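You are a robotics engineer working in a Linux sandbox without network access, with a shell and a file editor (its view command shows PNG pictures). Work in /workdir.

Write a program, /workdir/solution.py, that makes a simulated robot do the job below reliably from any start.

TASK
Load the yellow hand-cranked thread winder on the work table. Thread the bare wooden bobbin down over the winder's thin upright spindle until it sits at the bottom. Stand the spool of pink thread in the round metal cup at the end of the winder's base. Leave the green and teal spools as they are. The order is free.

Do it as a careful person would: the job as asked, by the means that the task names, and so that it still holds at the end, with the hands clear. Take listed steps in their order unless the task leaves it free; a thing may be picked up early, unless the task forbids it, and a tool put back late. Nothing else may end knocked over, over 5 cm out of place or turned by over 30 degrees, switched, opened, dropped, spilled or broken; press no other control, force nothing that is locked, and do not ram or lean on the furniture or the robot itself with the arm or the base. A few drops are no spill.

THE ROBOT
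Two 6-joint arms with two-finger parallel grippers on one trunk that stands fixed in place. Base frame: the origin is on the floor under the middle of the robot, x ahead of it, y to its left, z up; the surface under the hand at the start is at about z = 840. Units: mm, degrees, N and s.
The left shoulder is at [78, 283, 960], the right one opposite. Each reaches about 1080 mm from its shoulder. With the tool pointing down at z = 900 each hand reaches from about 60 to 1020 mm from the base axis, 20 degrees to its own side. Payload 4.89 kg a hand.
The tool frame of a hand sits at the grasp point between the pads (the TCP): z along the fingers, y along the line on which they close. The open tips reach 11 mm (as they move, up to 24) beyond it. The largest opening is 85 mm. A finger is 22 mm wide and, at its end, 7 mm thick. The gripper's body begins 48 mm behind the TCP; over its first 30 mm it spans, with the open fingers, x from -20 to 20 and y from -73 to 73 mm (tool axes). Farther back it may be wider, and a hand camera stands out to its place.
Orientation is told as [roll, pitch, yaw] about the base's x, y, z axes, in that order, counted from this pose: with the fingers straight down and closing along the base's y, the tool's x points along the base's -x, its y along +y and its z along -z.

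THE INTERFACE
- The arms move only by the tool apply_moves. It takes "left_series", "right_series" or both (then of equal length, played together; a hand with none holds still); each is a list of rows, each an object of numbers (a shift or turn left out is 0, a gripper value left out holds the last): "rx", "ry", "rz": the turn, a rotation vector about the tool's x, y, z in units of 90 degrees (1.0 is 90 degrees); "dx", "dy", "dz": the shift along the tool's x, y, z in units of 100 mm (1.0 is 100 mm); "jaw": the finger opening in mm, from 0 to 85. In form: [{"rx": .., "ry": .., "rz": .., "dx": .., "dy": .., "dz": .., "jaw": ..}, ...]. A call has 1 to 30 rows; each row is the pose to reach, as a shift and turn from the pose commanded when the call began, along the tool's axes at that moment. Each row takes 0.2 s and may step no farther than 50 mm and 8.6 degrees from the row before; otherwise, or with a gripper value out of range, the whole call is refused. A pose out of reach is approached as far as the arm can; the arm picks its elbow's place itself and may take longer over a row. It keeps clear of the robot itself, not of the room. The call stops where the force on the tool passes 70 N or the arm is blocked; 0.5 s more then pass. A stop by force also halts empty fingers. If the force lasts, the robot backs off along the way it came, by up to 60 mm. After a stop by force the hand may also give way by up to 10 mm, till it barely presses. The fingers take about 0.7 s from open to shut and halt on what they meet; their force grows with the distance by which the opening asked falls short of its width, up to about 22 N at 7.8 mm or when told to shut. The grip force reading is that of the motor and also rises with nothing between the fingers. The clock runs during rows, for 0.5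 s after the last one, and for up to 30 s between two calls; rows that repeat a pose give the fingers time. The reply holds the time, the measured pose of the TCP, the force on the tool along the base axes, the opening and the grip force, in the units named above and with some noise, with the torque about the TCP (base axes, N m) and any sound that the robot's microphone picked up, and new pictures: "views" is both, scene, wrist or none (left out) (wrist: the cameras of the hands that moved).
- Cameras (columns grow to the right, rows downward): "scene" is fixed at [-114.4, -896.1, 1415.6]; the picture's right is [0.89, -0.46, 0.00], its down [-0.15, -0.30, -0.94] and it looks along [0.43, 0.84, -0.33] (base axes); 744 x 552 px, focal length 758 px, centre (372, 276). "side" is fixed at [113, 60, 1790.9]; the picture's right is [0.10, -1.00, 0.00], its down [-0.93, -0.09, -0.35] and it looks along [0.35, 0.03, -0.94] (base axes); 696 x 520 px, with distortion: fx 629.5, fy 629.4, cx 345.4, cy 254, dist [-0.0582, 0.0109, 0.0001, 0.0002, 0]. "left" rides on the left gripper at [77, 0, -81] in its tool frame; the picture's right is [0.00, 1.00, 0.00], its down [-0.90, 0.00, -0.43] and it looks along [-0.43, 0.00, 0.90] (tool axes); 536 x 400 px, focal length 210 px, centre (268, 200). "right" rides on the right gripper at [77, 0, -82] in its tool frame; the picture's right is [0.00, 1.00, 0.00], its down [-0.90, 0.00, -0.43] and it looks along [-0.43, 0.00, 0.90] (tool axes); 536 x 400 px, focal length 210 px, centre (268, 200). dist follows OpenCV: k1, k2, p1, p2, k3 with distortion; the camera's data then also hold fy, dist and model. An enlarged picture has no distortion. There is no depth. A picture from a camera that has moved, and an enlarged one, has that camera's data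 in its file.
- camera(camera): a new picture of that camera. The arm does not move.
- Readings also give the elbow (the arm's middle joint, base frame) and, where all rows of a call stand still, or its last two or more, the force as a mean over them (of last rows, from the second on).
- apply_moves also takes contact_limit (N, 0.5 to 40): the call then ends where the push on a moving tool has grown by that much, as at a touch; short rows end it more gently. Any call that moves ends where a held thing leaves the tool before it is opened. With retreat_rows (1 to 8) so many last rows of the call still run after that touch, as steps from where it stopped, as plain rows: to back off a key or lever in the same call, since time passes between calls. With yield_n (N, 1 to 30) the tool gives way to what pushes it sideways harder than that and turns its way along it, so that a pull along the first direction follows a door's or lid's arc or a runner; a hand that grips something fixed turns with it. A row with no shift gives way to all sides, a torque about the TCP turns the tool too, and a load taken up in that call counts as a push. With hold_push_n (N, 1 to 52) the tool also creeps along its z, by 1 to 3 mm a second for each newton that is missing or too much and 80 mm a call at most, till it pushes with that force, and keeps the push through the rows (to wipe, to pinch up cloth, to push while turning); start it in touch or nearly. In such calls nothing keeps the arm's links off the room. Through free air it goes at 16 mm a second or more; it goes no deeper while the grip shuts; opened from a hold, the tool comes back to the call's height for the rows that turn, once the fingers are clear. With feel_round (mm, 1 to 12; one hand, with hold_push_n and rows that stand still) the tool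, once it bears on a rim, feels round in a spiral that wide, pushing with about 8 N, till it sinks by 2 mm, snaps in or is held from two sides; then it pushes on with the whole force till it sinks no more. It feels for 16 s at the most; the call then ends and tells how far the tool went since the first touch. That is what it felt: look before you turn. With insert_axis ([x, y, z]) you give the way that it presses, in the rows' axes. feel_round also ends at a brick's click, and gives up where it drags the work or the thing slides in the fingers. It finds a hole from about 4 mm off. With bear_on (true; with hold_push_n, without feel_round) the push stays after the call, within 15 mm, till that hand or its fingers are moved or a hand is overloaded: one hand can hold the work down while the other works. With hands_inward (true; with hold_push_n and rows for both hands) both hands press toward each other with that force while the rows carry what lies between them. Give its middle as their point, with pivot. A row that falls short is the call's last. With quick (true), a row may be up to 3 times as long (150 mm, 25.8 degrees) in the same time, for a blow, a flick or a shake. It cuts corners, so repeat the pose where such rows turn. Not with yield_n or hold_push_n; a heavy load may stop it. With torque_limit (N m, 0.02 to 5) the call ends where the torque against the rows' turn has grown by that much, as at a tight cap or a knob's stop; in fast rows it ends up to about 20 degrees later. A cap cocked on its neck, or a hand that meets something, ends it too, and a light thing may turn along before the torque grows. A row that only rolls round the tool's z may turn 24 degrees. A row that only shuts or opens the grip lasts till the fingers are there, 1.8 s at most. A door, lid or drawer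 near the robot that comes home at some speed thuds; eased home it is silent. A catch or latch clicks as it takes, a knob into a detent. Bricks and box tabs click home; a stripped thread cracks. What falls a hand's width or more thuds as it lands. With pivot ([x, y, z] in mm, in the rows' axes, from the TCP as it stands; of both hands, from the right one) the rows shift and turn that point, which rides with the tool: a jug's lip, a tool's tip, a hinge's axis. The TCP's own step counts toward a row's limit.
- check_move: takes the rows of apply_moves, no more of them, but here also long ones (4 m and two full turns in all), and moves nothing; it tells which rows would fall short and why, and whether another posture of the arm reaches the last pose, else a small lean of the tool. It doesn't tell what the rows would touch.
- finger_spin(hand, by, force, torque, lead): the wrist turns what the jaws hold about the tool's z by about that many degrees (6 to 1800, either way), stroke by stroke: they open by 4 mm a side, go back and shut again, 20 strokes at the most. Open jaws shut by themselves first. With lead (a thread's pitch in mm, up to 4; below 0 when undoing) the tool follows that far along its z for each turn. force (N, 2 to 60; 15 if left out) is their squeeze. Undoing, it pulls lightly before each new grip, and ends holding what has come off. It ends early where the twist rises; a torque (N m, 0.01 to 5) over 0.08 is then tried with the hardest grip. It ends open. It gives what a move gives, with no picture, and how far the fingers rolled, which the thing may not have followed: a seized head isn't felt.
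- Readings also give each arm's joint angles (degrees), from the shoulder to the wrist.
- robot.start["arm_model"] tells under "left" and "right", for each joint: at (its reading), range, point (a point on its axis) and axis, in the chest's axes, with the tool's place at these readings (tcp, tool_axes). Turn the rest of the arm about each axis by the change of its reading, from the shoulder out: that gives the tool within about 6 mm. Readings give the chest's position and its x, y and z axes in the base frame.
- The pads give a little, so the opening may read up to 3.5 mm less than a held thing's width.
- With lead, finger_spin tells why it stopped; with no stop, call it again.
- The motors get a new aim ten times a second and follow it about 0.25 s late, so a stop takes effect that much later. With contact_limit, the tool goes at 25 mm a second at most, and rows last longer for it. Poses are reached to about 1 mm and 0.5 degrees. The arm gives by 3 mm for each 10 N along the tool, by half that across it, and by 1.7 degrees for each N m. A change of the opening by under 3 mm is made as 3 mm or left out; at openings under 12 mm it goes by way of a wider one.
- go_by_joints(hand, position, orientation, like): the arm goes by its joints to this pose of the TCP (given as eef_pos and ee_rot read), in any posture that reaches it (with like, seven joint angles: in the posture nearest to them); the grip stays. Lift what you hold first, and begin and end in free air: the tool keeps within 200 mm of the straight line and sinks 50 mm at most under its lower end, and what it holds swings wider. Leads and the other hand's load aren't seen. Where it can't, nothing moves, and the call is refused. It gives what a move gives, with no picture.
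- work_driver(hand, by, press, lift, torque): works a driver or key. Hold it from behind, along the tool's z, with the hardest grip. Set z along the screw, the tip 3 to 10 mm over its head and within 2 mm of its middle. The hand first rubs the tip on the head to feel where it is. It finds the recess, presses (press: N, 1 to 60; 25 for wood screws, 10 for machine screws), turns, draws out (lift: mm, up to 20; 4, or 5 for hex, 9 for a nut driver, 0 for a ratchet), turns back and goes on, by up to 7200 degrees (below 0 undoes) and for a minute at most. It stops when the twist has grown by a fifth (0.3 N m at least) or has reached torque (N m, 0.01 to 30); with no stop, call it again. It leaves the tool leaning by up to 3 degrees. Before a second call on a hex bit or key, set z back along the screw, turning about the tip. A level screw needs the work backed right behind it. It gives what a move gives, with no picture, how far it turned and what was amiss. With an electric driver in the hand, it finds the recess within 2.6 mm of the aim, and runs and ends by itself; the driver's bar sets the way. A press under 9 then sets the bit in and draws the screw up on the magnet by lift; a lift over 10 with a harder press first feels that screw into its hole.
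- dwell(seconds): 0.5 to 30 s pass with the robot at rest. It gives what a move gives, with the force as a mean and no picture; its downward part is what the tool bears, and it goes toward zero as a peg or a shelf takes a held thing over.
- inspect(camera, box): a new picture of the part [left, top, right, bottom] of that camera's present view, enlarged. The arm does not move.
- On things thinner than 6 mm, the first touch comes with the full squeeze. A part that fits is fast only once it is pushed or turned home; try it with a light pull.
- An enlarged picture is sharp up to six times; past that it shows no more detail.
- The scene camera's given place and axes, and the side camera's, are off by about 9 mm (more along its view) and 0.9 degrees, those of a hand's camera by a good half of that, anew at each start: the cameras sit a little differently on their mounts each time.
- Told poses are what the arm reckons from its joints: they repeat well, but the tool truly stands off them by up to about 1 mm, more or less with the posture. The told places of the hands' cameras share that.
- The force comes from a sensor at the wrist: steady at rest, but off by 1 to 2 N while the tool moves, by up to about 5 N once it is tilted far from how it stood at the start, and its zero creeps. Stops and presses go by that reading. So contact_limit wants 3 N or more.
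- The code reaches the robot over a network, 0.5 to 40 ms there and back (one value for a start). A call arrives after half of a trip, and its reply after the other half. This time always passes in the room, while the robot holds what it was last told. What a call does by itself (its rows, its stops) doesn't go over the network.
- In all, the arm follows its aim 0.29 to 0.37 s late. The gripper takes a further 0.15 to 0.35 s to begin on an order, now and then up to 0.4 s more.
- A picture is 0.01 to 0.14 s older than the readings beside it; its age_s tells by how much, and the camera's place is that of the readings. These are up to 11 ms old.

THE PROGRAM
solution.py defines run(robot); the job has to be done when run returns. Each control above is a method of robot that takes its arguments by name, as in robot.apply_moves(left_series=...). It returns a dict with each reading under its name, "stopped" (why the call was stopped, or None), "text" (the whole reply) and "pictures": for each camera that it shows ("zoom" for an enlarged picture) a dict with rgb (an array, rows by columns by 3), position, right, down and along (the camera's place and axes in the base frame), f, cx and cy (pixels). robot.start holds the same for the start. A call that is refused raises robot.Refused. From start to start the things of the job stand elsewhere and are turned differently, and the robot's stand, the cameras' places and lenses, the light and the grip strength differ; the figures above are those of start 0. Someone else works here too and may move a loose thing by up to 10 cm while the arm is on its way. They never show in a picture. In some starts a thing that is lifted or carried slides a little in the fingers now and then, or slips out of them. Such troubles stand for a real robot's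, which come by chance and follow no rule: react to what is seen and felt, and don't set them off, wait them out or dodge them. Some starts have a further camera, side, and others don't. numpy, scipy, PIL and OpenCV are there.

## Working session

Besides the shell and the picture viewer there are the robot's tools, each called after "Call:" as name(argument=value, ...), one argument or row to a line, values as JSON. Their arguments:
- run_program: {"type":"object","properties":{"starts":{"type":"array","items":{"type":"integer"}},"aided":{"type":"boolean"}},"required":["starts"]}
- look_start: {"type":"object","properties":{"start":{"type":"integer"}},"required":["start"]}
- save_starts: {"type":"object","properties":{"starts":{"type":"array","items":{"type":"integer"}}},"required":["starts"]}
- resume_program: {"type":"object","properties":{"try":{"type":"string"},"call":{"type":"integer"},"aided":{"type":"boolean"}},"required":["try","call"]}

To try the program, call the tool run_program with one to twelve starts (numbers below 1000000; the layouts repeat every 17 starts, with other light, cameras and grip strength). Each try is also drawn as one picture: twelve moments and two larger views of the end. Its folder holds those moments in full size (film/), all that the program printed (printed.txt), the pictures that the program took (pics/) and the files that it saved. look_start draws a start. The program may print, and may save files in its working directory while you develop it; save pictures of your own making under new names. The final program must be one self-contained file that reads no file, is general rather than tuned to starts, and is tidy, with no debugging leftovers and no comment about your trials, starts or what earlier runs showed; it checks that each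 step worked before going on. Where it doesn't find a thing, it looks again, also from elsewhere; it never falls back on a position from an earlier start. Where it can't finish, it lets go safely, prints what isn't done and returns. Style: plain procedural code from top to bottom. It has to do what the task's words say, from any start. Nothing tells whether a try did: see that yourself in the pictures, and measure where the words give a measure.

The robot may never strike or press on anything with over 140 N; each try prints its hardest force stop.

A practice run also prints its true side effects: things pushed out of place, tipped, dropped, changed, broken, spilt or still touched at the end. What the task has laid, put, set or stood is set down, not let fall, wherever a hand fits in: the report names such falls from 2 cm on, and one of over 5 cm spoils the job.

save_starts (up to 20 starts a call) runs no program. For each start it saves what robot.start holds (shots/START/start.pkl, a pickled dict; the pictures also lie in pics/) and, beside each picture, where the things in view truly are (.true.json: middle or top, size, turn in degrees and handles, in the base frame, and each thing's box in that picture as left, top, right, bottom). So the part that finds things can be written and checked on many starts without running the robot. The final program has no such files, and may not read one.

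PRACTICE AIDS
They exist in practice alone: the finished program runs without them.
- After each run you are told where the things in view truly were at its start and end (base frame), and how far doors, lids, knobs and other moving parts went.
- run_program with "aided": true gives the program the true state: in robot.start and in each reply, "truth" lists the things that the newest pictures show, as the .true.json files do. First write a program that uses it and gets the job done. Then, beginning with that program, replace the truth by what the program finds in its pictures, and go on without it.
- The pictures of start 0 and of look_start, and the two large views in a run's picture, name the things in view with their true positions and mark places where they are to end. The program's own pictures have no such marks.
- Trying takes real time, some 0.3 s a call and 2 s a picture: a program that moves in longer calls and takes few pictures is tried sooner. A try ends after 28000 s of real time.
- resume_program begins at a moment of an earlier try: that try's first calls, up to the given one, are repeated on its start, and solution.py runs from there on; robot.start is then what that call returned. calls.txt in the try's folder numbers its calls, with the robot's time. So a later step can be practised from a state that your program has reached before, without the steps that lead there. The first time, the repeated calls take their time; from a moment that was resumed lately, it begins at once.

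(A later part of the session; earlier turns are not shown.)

Call:
run_program(
  starts=[209,210,211,212,213,214,215,216],
)

```text
start 209: the program ran to its end; ended at 185 s after 118 calls; force stops 0; side effects: none; picture: runs/023_start209/film.png
truly, at the start (base frame, mm): wooden bobbin middle [363.0, -21.0, 860.0], turned 45.0 degrees; winder spindle top [488.0, 78.0, 916.0], turned -45.0 degrees; thread spool middle [460.0, -127.0, 865.0], turned 4.0 degrees; winder spool cup top [436.0, 129.0, 855.0], turned -45.0 degrees; winder spindle middle [488.0, 78.0, 914.0], turned to -0.0 degrees (shut 0.0, open 360.0); winder crank middle [582.0, 6.0, 950.0], turned to -0.0 degrees (shut 0.0, open 360.0); spare button middle [700.0, 177.0, 842.0], turned 155.0 degrees; thread spool middle [527.0, -286.0, 865.0], turned 135.0 degrees; button jar lid middle [799.0, 78.0, 919.0], turned -55.0 degrees; presser foot middle [847.0, -163.0, 1060.0], slid to 0.0 (shut 0.0, open 25.0); thread spool middle [566.0, -325.0, 865.0], turned 135.0 degrees; spare button middle [757.0, 163.0, 842.0], turned 135.0 degrees; button jar middle [799.0, 78.0, 881.0], turned -55.0 degrees
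truly, at the end (base frame, mm): wooden bobbin middle [487.0, 78.0, 936.0], turned 45.0 degrees; winder spindle top [488.0, 78.0, 916.0], turned -45.0 degrees; thread spool middle [436.0, 131.0, 881.0], turned 29.0 degrees; winder spool cup top [436.0, 129.0, 855.0], turned -45.0 degrees; winder spindle middle [488.0, 78.0, 914.0], turned to -0.2 degrees (shut 0.0, open 360.0); winder crank middle [582.0, 6.0, 950.0], turned to -0.1 degrees (shut 0.0, open 360.0); spare button middle [700.0, 177.0, 842.0], turned 155.0 degrees; button jar lid middle [799.0, 78.0, 919.0], turned -55.0 degrees; spare button middle [757.0, 163.0, 842.0], turned 135.0 degrees; button jar middle [799.0, 78.0, 881.0], turned -55.0 degrees; thread spool middle [527.0, -286.0, 865.0], turned 135.0 degrees
truly, parts that move: winder spindle turns from 0 (shut) to 360 (open) degrees: -0 at the start, -0.2 to -0 on the way, -0.2 at the end; winder crank turns from 0 (shut) to 360 (open) degrees: -0 at the start, -0.1 to -0 on the way, -0.1 at the end; presser foot slides from 0 (shut) to 25 (open) mm: 0 at the start, 0 to 0 on the way, 0 at the end; needle bar slides from 0 (shut) to 22 (open) mm: 0 at the start, 0 to 0 on the way, 0 at the end; work table thread top drawer slides from 0 (shut) to 350 (open) mm: 0 at the start, 0 to 0 on the way, 0 at the end
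The pink spool: it is no longer where it was seen
The winder is loaded.

start 210: the program ran to its end; ended at 156 s after 98 calls; force stops 0; side effects: none; picture: runs/023_start210/film.png
truly, at the start (base frame, mm): wooden bobbin middle [442.0, 114.0, 860.0], turned 92.0 degrees; winder spindle top [523.0, 113.0, 916.0], turned -45.0 degrees; thread spool middle [496.0, -110.0, 865.0], turned -8.0 degrees; winder spool cup top [472.0, 165.0, 855.0], turned -45.0 degrees; winder crank middle [617.0, 41.0, 950.0], turned to -0.0 degrees (shut 0.0, open 360.0); thread spool middle [559.0, -255.0, 865.0], turned 135.0 degrees; winder spindle middle [523.0, 113.0, 914.0], turned to -0.0 degrees (shut 0.0, open 360.0); thread spool middle [598.0, -293.0, 865.0], turned 135.0 degrees; presser foot middle [882.0, -128.0, 1060.0], slid to 0.0 (shut 0.0, open 25.0); needle bar middle [867.0, -143.0, 955.0], slid to 0.0 (shut 0.0, open 22.0); spare button middle [735.0, 212.0, 842.0], turned 155.0 degrees
truly, at the end (base frame, mm): wooden bobbin middle [523.0, 114.0, 936.0], turned 23.0 degrees; winder spindle top [523.0, 113.0, 916.0], turned -45.0 degrees; thread spool middle [471.0, 164.0, 881.0], turned -9.0 degrees; winder spool cup top [472.0, 165.0, 855.0], turned -45.0 degrees; winder spindle middle [523.0, 113.0, 914.0], turned to 0.6 degrees (shut 0.0, open 360.0); winder crank middle [617.0, 41.0, 950.0], turned to 0.2 degrees (shut 0.0, open 360.0); spare button middle [735.0, 212.0, 842.0], turned 155.0 degrees; button jar lid middle [834.0, 113.0, 919.0], turned -55.0 degrees; spare button middle [792.0, 198.0, 842.0], turned 135.0 degrees; button jar middle [834.0, 113.0, 881.0], turned -55.0 degrees; thread spool middle [559.0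, -255.0, 865.0], turned 135.0 degrees
truly, parts that move: winder crank turns from 0 (shut) to 360 (open) degrees: -0 at the start, -0 to 0.2 on the way, 0.2 at the end; winder spindle turns from 0 (shut) to 360 (open) degrees: -0 at the start, -0 to 0.7 on the way, 0.6 at the end; presser foot slides from 0 (shut) to 25 (open) mm: 0 at the start, 0 to 0 on the way, 0 at the end; needle bar slides from 0 (shut) to 22 (open) mm: 0 at the start, 0 to 0 on the way, 0 at the end
The winder is loaded.

start 211: the program ran to its end; ended at 168 s after 98 calls; force stops 0; side effects: none; picture: runs/023_start211/film.png
truly, at the start (base frame, mm): wooden bobbin middle [345.0, 150.0, 860.0], turned 8.0 degrees; winder spindle top [488.0, 148.0, 916.0], turned -45.0 degrees; thread spool middle [496.0, -45.0, 865.0], turned 124.0 degrees; winder spool cup top [436.0, 200.0, 855.0], turned -45.0 degrees; winder spindle middle [488.0, 148.0, 914.0], turned to -0.0 degrees (shut 0.0, open 360.0); winder crank middle [582.0, 77.0, 950.0], turned to -0.0 degrees (shut 0.0, open 360.0); thread spool middle [609.0, -134.0, 865.0], turned 135.0 degrees; spare button middle [700.0, 247.0, 842.0], turned 155.0 degrees
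truly, at the end (base frame, mm): wooden bobbin middle [488.0, 149.0, 936.0], turned 9.0 degrees; winder spindle top [488.0, 148.0, 916.0], turned -45.0 degrees; thread spool middle [435.0, 200.0, 881.0], turned 106.0 degrees; winder spool cup top [436.0, 200.0, 855.0], turned -45.0 degrees; winder spindle middle [488.0, 148.0, 914.0], turned to 0.1 degrees (shut 0.0, open 360.0); winder crank middle [582.0, 77.0, 950.0], turned to 0.0 degrees (shut 0.0, open 360.0); spare button middle [700.0, 247.0, 842.0], turned 155.0 degrees; button jar lid middle [799.0, 148.0, 919.0], turned -55.0 degrees; spare button middle [757.0, 233.0, 842.0], turned 135.0 degrees; button jar middle [799.0, 148.0, 881.0], turned -55.0 degrees; thread spool middle [609.0, -134.0, 865.0], turned 135.0 degrees; thread spool middle [648.0, -173.0, 865.0], turned 135.0 degrees
truly, parts that move: winder spindle turns from 0 (shut) to 360 (open) degrees: -0 at the start, -0 to 0.2 on the way, 0.1 at the end; winder crank turns from 0 (shut) to 360 (open) degrees: -0 at the start, -0 to 0.1 on the way, 0 at the end; presser foot slides from 0 (shut) to 25 (open) mm: 0 at the start, 0 to 0 on the way, 0 at the end; needle bar slides from 0 (shut) to 22 (open) mm: 0 at the start, 0 to 0 on the way, 0 at the end; work table thread top drawer slides from 0 (shut) to 350 (open) mm: 0 at the start, 0 to 0 on the way, 0 at the end
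The winder is loaded.

start 212: the program ran to its end; ended at 183 s after 117 calls; force stops 0; side effects: none; picture: runs/023_start212/film.png
truly, at the start (base frame, mm): wooden bobbin middle [334.0, -5.0, 860.0], turned 148.0 degrees; winder spindle top [523.0, 113.0, 916.0], turned -45.0 degrees; thread spool middle [424.0, -107.0, 865.0], turned 76.0 degrees; winder spool cup top [472.0, 165.0, 855.0], turned -45.0 degrees; thread spool middle [578.0, -197.0, 865.0], turned 135.0 degrees; thread spool middle [617.0, -235.0, 865.0], turned 135.0 degrees; winder spindle middle [523.0, 113.0, 914.0], turned to -0.0 degrees (shut 0.0, open 360.0); winder crank middle [617.0, 41.0, 950.0], turned to -0.0 degrees (shut 0.0, open 360.0); presser foot middle [882.0, -128.0, 1060.0], slid to 0.0 (shut 0.0, open 25.0); needle bar middle [867.0, -143.0, 955.0], slid to 0.0 (shut 0.0, open 22.0); spare button middle [735.0, 212.0, 842.0], turned 155.0 degrees; button jar lid middle [834.0, 113.0, 919.0], turned -55.0 degrees
truly, at the end (base frame, mm): wooden bobbin middle [523.0, 113.0, 936.0], turned 159.0 degrees; winder spindle top [523.0, 113.0, 916.0], turned -45.0 degrees; thread spool middle [471.0, 164.0, 881.0], turned 76.0 degrees; winder spool cup top [472.0, 165.0, 855.0], turned -45.0 degrees; winder spindle middle [523.0, 113.0, 914.0], turned to 0.6 degrees (shut 0.0, open 360.0); winder crank middle [617.0, 41.0, 950.0], turned to 0.2 degrees (shut 0.0, open 360.0); spare button middle [735.0, 212.0, 842.0], turned 155.0 degrees; button jar lid middle [834.0, 113.0, 919.0], turned -55.0 degrees; spare button middle [792.0, 198.0, 842.0], turned 135.0 degrees; button jar middle [834.0, 113.0, 881.0], turned -55.0 degrees; thread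 spool middle [578.0, -197.0, 865.0], turned 135.0 degrees; thread spool middle [617.0, -235.0, 865.0], turned 135.0 degrees
truly, parts that move: winder spindle turns from 0 (shut) to 360 (open) degrees: -0 at the start, -0 to 0.7 on the way, 0.6 at the end; winder crank turns from 0 (shut) to 360 (open) degrees: -0 at the start, -0 to 0.2 on the way, 0.2 at the end; presser foot slides from 0 (shut) to 25 (open) mm: 0 at the start, 0 to 0 on the way, 0 at the end; needle bar slides from 0 (shut) to 22 (open) mm: 0 at the start, 0 to 0 on the way, 0 at the end; work table thread top drawer slides from 0 (shut) to 350 (open) mm: 0 at the start, 0 to 0 on the way, 0 at the end
The wooden bobbin: it is no longer where it was seen
The winder is loaded.

start 213: the program ran to its end; ended at 148 s after 98 calls; force stops 0; side effects: none; picture: runs/023_start213/film.png
truly, at the start (base frame, mm): wooden bobbin middle [378.0, -64.0, 860.0], turned 3.0 degrees; winder spindle top [523.0, 42.0, 916.0], turned -45.0 degrees; thread spool middle [466.0, -103.0, 865.0], turned -92.0 degrees; winder spool cup top [472.0, 94.0, 855.0], turned -45.0 degrees; winder crank middle [617.0, -29.0, 950.0], turned to -0.0 degrees (shut 0.0, open 360.0); thread spool middle [618.0, -266.0, 865.0], turned 135.0 degrees; winder spindle middle [523.0, 42.0, 914.0], turned to -0.0 degrees (shut 0.0, open 360.0); thread spool middle [657.0, -305.0, 865.0], turned 135.0 degrees; presser foot middle [882.0, -198.0, 1060.0], slid to 0.0 (shut 0.0, open 25.0); spare button middle [735.0, 141.0, 842.0], turned 155.0 degrees; needle bar middle [867.0, -214.0, 955.0], slid to 0.0 (shut 0.0, open 22.0); spare button middle [792.0, 127.0, 842.0], turned 135.0 degrees; button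 jar lid middle [834.0, 42.0, 919.0], turned -55.0 degrees
truly, at the end (base frame, mm): wooden bobbin middle [523.0, 42.0, 936.0], turned 24.0 degrees; winder spindle top [523.0, 42.0, 916.0], turned -45.0 degrees; thread spool middle [471.0, 95.0, 881.0], turned -92.0 degrees; winder spool cup top [472.0, 94.0, 855.0], turned -45.0 degrees; winder spindle middle [523.0, 42.0, 914.0], turned to -0.9 degrees (shut 0.0, open 360.0); winder crank middle [617.0, -29.0, 950.0], turned to -0.3 degrees (shut 0.0, open 360.0); spare button middle [735.0, 141.0, 842.0], turned 155.0 degrees; button jar lid middle [834.0, 42.0, 919.0], turned -55.0 degrees; spare button middle [792.0, 127.0, 842.0], turned 135.0 degrees; button jar middle [834.0, 42.0, 881.0], turned -55.0 degrees; thread spool middle [618.0, -266.0, 865.0], turned 135.0 degrees
truly, parts that move: winder crank turns from 0 (shut) to 360 (open) degrees: -0 at the start, -0.3 to -0 on the way, -0.3 at the end; winder spindle turns from 0 (shut) to 360 (open) degrees: -0 at the start, -0.9 to -0 on the way, -0.9 at the end; presser foot slides from 0 (shut) to 25 (open) mm: 0 at the start, 0 to 0 on the way, 0 at the end; needle bar slides from 0 (shut) to 22 (open) mm: 0 at the start, 0 to 0 on the way, 0 at the end
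The winder is loaded.

start 214: the program ran to its end; ended at 232 s after 150 calls; force stops 0; side effects: none; picture: runs/023_start214/film.png
truly, at the start (base frame, mm): wooden bobbin middle [374.0, 87.0, 860.0], turned 69.0 degrees; winder spindle top [488.0, 78.0, 916.0], turned -45.0 degrees; thread spool middle [494.0, -115.0, 865.0], turned -143.0 degrees; winder spool cup top [436.0, 129.0, 855.0], turned -45.0 degrees; thread spool middle [598.0, -215.0, 865.0], turned 135.0 degrees; thread spool middle [637.0, -254.0, 865.0], turned 135.0 degrees; winder crank middle [582.0, 6.0, 950.0], turned to -0.0 degrees (shut 0.0, open 360.0); presser foot middle [847.0, -163.0, 1060.0], slid to 0.0 (shut 0.0, open 25.0); winder spindle middle [488.0, 78.0, 914.0], turned to -0.0 degrees (shut 0.0, open 360.0); needle bar middle [832.0, -178.0, 955.0], slid to 0.0 (shut 0.0, open 22.0); spare button middle [700.0, 177.0, 842.0], turned 155.0 degrees; button jar lid middle [799.0, 78.0, 919.0], turned -55.0 degrees; spare button middle [757.0, 163.0, 842.0], turned 135.0 degrees; button jar middle [799.0, 78.0, 881.0], turned -55.0 degrees
truly, at the end (base frame, mm): wooden bobbin middle [488.0, 77.0, 936.0], turned 128.0 degrees; winder spindle top [488.0, 78.0, 916.0], turned -45.0 degrees; thread spool middle [436.0, 129.0, 881.0], turned 171.0 degrees; winder spool cup top [436.0, 129.0, 855.0], turned -45.0 degrees; winder spindle middle [488.0, 78.0, 914.0], turned to -0.1 degrees (shut 0.0, open 360.0); winder crank middle [582.0, 6.0, 950.0], turned to -0.0 degrees (shut 0.0, open 360.0); spare button middle [700.0, 177.0, 842.0], turned 155.0 degrees; button jar lid middle [799.0, 78.0, 919.0], turned -55.0 degrees; spare button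 middle [757.0, 163.0, 842.0], turned 135.0 degrees; button jar middle [799.0, 78.0, 881.0], turned -55.0 degrees; thread spool middle [598.0, -215.0, 865.0], turned 135.0 degrees; thread spool middle [637.0, -254.0, 865.0], turned 135.0 degrees
truly, parts that move: winder crank turns from 0 (shut) to 360 (open) degrees: -0 at the start, -0 to -0 on the way, -0 at the end; presser foot slides from 0 (shut) to 25 (open) mm: 0 at the start, 0 to 0 on the way, 0 at the end; winder spindle turns from 0 (shut) to 360 (open) degrees: -0 at the start, -0.1 to -0 on the way, -0.1 at the end; needle bar slides from 0 (shut) to 22 (open) mm: 0 at the start, 0 to 0 on the way, 0 at the end; work table thread top drawer slides from 0 (shut) to 350 (open) mm: 0 at the start, 0 to 0 on the way, 0 at the end
The pink spool: stopped in row 8 (right hand): the held thing left the tool; the commanded pose is now the measured one
The pink spool: stopped in row 15 (right hand): the held thing left the tool; the commanded pose is now the measured one
The winder is loaded.

start 215: the program ran to its end; ended at 155 s after 98 calls; force stops 0; side effects: none; picture: runs/023_start215/film.png
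truly, at the start (base frame, mm): wooden bobbin middle [301.0, -25.0, 860.0], turned -138.0 degrees; winder spindle top [488.0, 78.0, 916.0], turned -45.0 degrees; thread spool middle [406.0, -130.0, 865.0], turned -71.0 degrees; winder spool cup top [436.0, 129.0, 855.0], turned -45.0 degrees; winder crank middle [582.0, 6.0, 950.0], turned to -0.0 degrees (shut 0.0, open 360.0); thread spool middle [580.0, -233.0, 865.0], turned 135.0 degrees; winder spindle middle [488.0, 78.0, 914.0], turned to -0.0 degrees (shut 0.0, open 360.0); thread spool middle [619.0, -272.0, 865.0], turned 135.0 degrees; presser foot middle [847.0, -163.0, 1060.0], slid to 0.0 (shut 0.0, open 25.0); needle bar middle [832.0, -178.0, 955.0], slid to 0.0 (shut 0.0, open 22.0); spare button middle [700.0, 177.0, 842.0], turned 155.0 degrees; button jar lid middle [799.0, 78.0, 919.0], turned -55.0 degrees; spare button middle [757.0, 163.0, 842.0], turned 135.0 degrees; button jar middle [799.0, 78.0, 881.0], turned -55.0 degrees
truly, at the end (base frame, mm): wooden bobbin middle [488.0, 78.0, 936.0], turned -138.0 degrees; winder spindle top [488.0, 78.0, 916.0], turned -45.0 degrees; thread spool middle [436.0, 130.0, 881.0], turned -71.0 degrees; winder spool cup top [436.0, 129.0, 855.0], turned -45.0 degrees; winder spindle middle [488.0, 78.0, 914.0], turned to -0.1 degrees (shut 0.0, open 360.0); winder crank middle [582.0, 6.0, 950.0], turned to -0.0 degrees (shut 0.0, open 360.0); spare button middle [700.0, 177.0, 842.0], turned 155.0 degrees; button jar lid middle [799.0, 78.0, 919.0], turned -55.0 degrees; spare button middle [757.0, 163.0, 842.0], turned 135.0 degrees; button jar middle [799.0, 78.0, 881.0], turned -55.0 degrees; thread spool middle [580.0, -233.0, 865.0],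 turned 135.0 degrees
truly, parts that move: winder crank turns from 0 (shut) to 360 (open) degrees: -0 at the start, -0 to -0 on the way, -0 at the end; winder spindle turns from 0 (shut) to 360 (open) degrees: -0 at the start, -0.1 to -0 on the way, -0.1 at the end; presser foot slides from 0 (shut) to 25 (open) mm: 0 at the start, 0 to 0 on the way, 0 at the end; needle bar slides from 0 (shut) to 22 (open) mm: 0 at the start, 0 to 0 on the way, 0 at the end; work table thread top drawer slides from 0 (shut) to 350 (open) mm: 0 at the start, 0 to 0 on the way, 0 at the end
The winder is loaded.

start 216: the program ran to its end; ended at 196 s after 126 calls; force stops 0; side effects: none; picture: runs/023_start216/film.png
truly, at the start (base frame, mm): wooden bobbin middle [323.0, 155.0, 860.0], turned 48.0 degrees; winder spindle top [488.0, 148.0, 916.0], turned -45.0 degrees; thread spool middle [436.0, -36.0, 865.0], turned 158.0 degrees; winder spool cup top [436.0, 200.0, 855.0], turned -45.0 degrees; winder crank middle [582.0, 77.0, 950.0], turned to -0.0 degrees (shut 0.0, open 360.0); thread spool middle [578.0, -165.0, 865.0], turned 135.0 degrees; thread spool middle [617.0, -204.0, 865.0], turned 135.0 degrees; winder spindle middle [488.0, 148.0, 914.0], turned to -0.0 degrees (shut 0.0, open 360.0); presser foot middle [847.0, -92.0, 1060.0], slid to 0.0 (shut 0.0, open 25.0); needle bar middle [832.0, -107.0, 955.0], slid to 0.0 (shut 0.0, open 22.0); spare button middle [700.0, 247.0, 842.0], turned 155.0 degrees
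truly, at the end (base frame, mm): wooden bobbin middle [488.0, 148.0, 936.0], turned 48.0 degrees; winder spindle top [488.0, 148.0, 916.0], turned -45.0 degrees; thread spool middle [436.0, 200.0, 881.0], turned 172.0 degrees; winder spool cup top [436.0, 200.0, 855.0], turned -45.0 degrees; winder spindle middle [488.0, 148.0, 914.0], turned to -0.1 degrees (shut 0.0, open 360.0); winder crank middle [582.0, 77.0, 950.0], turned to -0.0 degrees (shut 0.0, open 360.0); spare button middle [700.0, 247.0, 842.0], turned 155.0 degrees; button jar lid middle [799.0, 148.0, 919.0], turned -55.0 degrees; spare button middle [757.0, 233.0, 842.0], turned 135.0 degrees; button jar middle [799.0, 148.0, 881.0], turned -55.0 degrees; thread spool middle [578.0, -165.0, 865.0], turned 135.0 degrees
truly, parts that move: winder crank turns from 0 (shut) to 360 (open) degrees: -0 at the start, -0 to -0 on the way, -0 at the end; winder spindle turns from 0 (shut) to 360 (open) degrees: -0 at the start, -0.1 to -0 on the way, -0.1 at the end; presser foot slides from 0 (shut) to 25 (open) mm: 0 at the start, 0 to 0 on the way, 0 at the end; needle bar slides from 0 (shut) to 22 (open) mm: 0 at the start, 0 to 0 on the way, 0 at the end; work table thread top drawer slides from 0 (shut) to 350 (open) mm: 0 at the start, 0 to 0 on the way, 0 at the end
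The pink spool: stopped in row 4 (right hand): the held thing left the tool; the commanded pose is now the measured one
The winder is loaded.
```

```bash
cd /workdir && md5sum solution.py && python3 - <<'E'
import cv2,glob,numpy as np
ims=[]
rs=sorted(glob.glob('runs/02[23]_start2*'))
for r in rs:
    im=cv2.imread(r+'/film.png'); c=im[690:920,860:1060].copy()
    cv2.putText(c,r[-3:],(4,16),0,.55,(0,255,0),2); ims.append(c)
ims.append(ims[0]*0)
cv2.imwrite('v/a.png',np.vstack([np.hstack(ims[i:i+6]) for i in range(0,18,6)]))
E
tail -n 22 runs/022_start200/calls.txt | cut -c1-170; for r in runs/02[23]_start2*; do echo "$r slips $(grep -c 'left the tool' $r/printed.txt) moved $(grep -c 'no longer' $r/printed.txt) limited-calls $(grep -c contact_limit $r/calls.txt) touches $(grep -ci 'force on the tool' $r/calls.txt)"; done
```

```text
626b58eb792a52586ce354775eb3d1cc  solution.py
77 116.2 s apply_moves
78 117.8 s apply_moves
79 117.9 s inspect
80 122.9 s apply_moves
81 122.9 s inspect
82 126.3 s apply_moves
83 126.3 s inspect
84 128.2 s apply_moves
85 130.4 s apply_moves
86 131.9 s apply_moves
87 133.9 s apply_moves
88 135.0 s apply_moves
89 138.9 s apply_moves
90 138.9 s inspect
91 142.8 s apply_moves
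92 142.8 s inspect
93 144.8 s apply_moves
94 148.7 s apply_moves
95 148.7 s inspect
96 152.6 s apply_moves
97 152.7 s inspect
98 154.8 s apply_moves
runs/022_start200 slips 0 moved 0 limited-calls 0 touches 0
runs/022_start201 slips 3 moved 1 limited-calls 0 touches 0
runs/022_start202 slips 0 moved 1 limited-calls 0 touches 0
runs/022_start203 slips 0 moved 1 limited-calls 0 touches 0
runs/022_start204 slips 0 moved 0 limited-calls 0 touches 0
runs/022_start205 slips 0 moved 0 limited-calls 0 touches 0
runs/022_start206 slips 3 moved 0 limited-calls 0 touches 0
runs/022_start207 slips 0 moved 1 limited-calls 0 touches 0
runs/022_start208 slips 0 moved 1 limited-calls 0 touches 0
runs/023_start209 slips 0 moved 1 limited-calls 0 touches 0
runs/023_start210 slips 0 moved 0 limited-calls 0 touches 0
runs/023_start211 slips 0 moved 0 limited-calls 0 touches 0
runs/023_start212 slips 0 moved 1 limited-calls 0 touches 0
runs/023_start213 slips 0 moved 0 limited-calls 0 touches 0
runs/023_start214 slips 2 moved 0 limited-calls 0 touches 0
runs/023_start215 slips 0 moved 0 limited-calls 0 touches 0
runs/023_start216 slips 1 moved 0 limited-calls 0 touches 0
```

View /workdir/v/a.png

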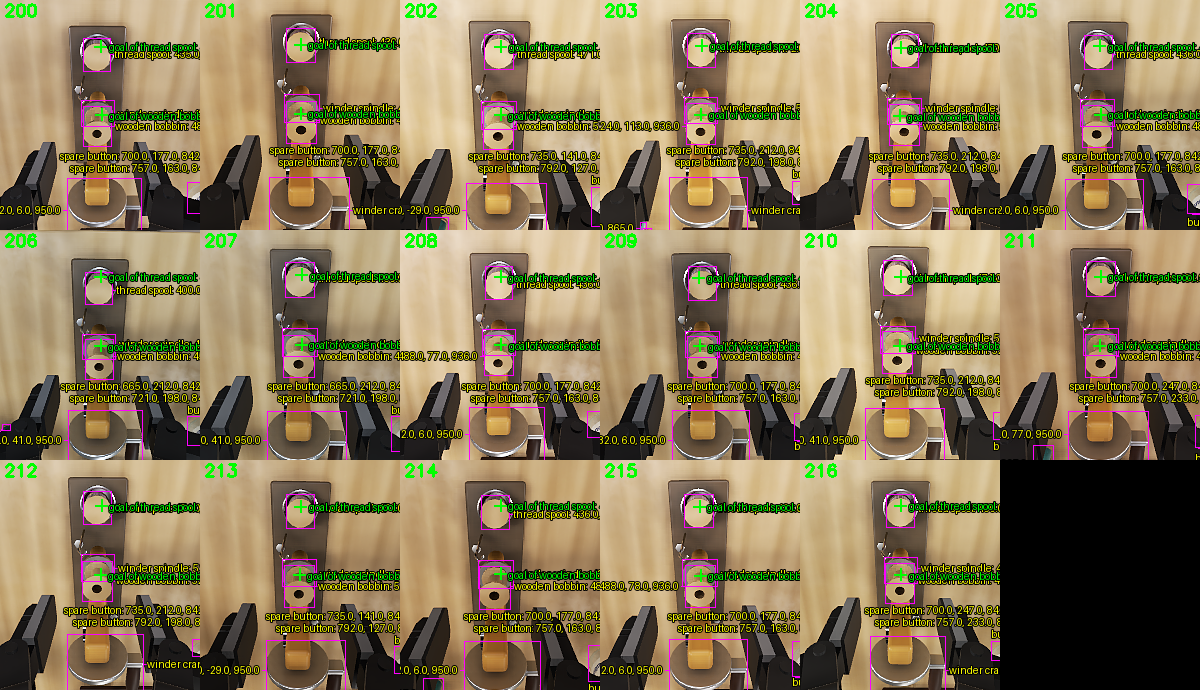

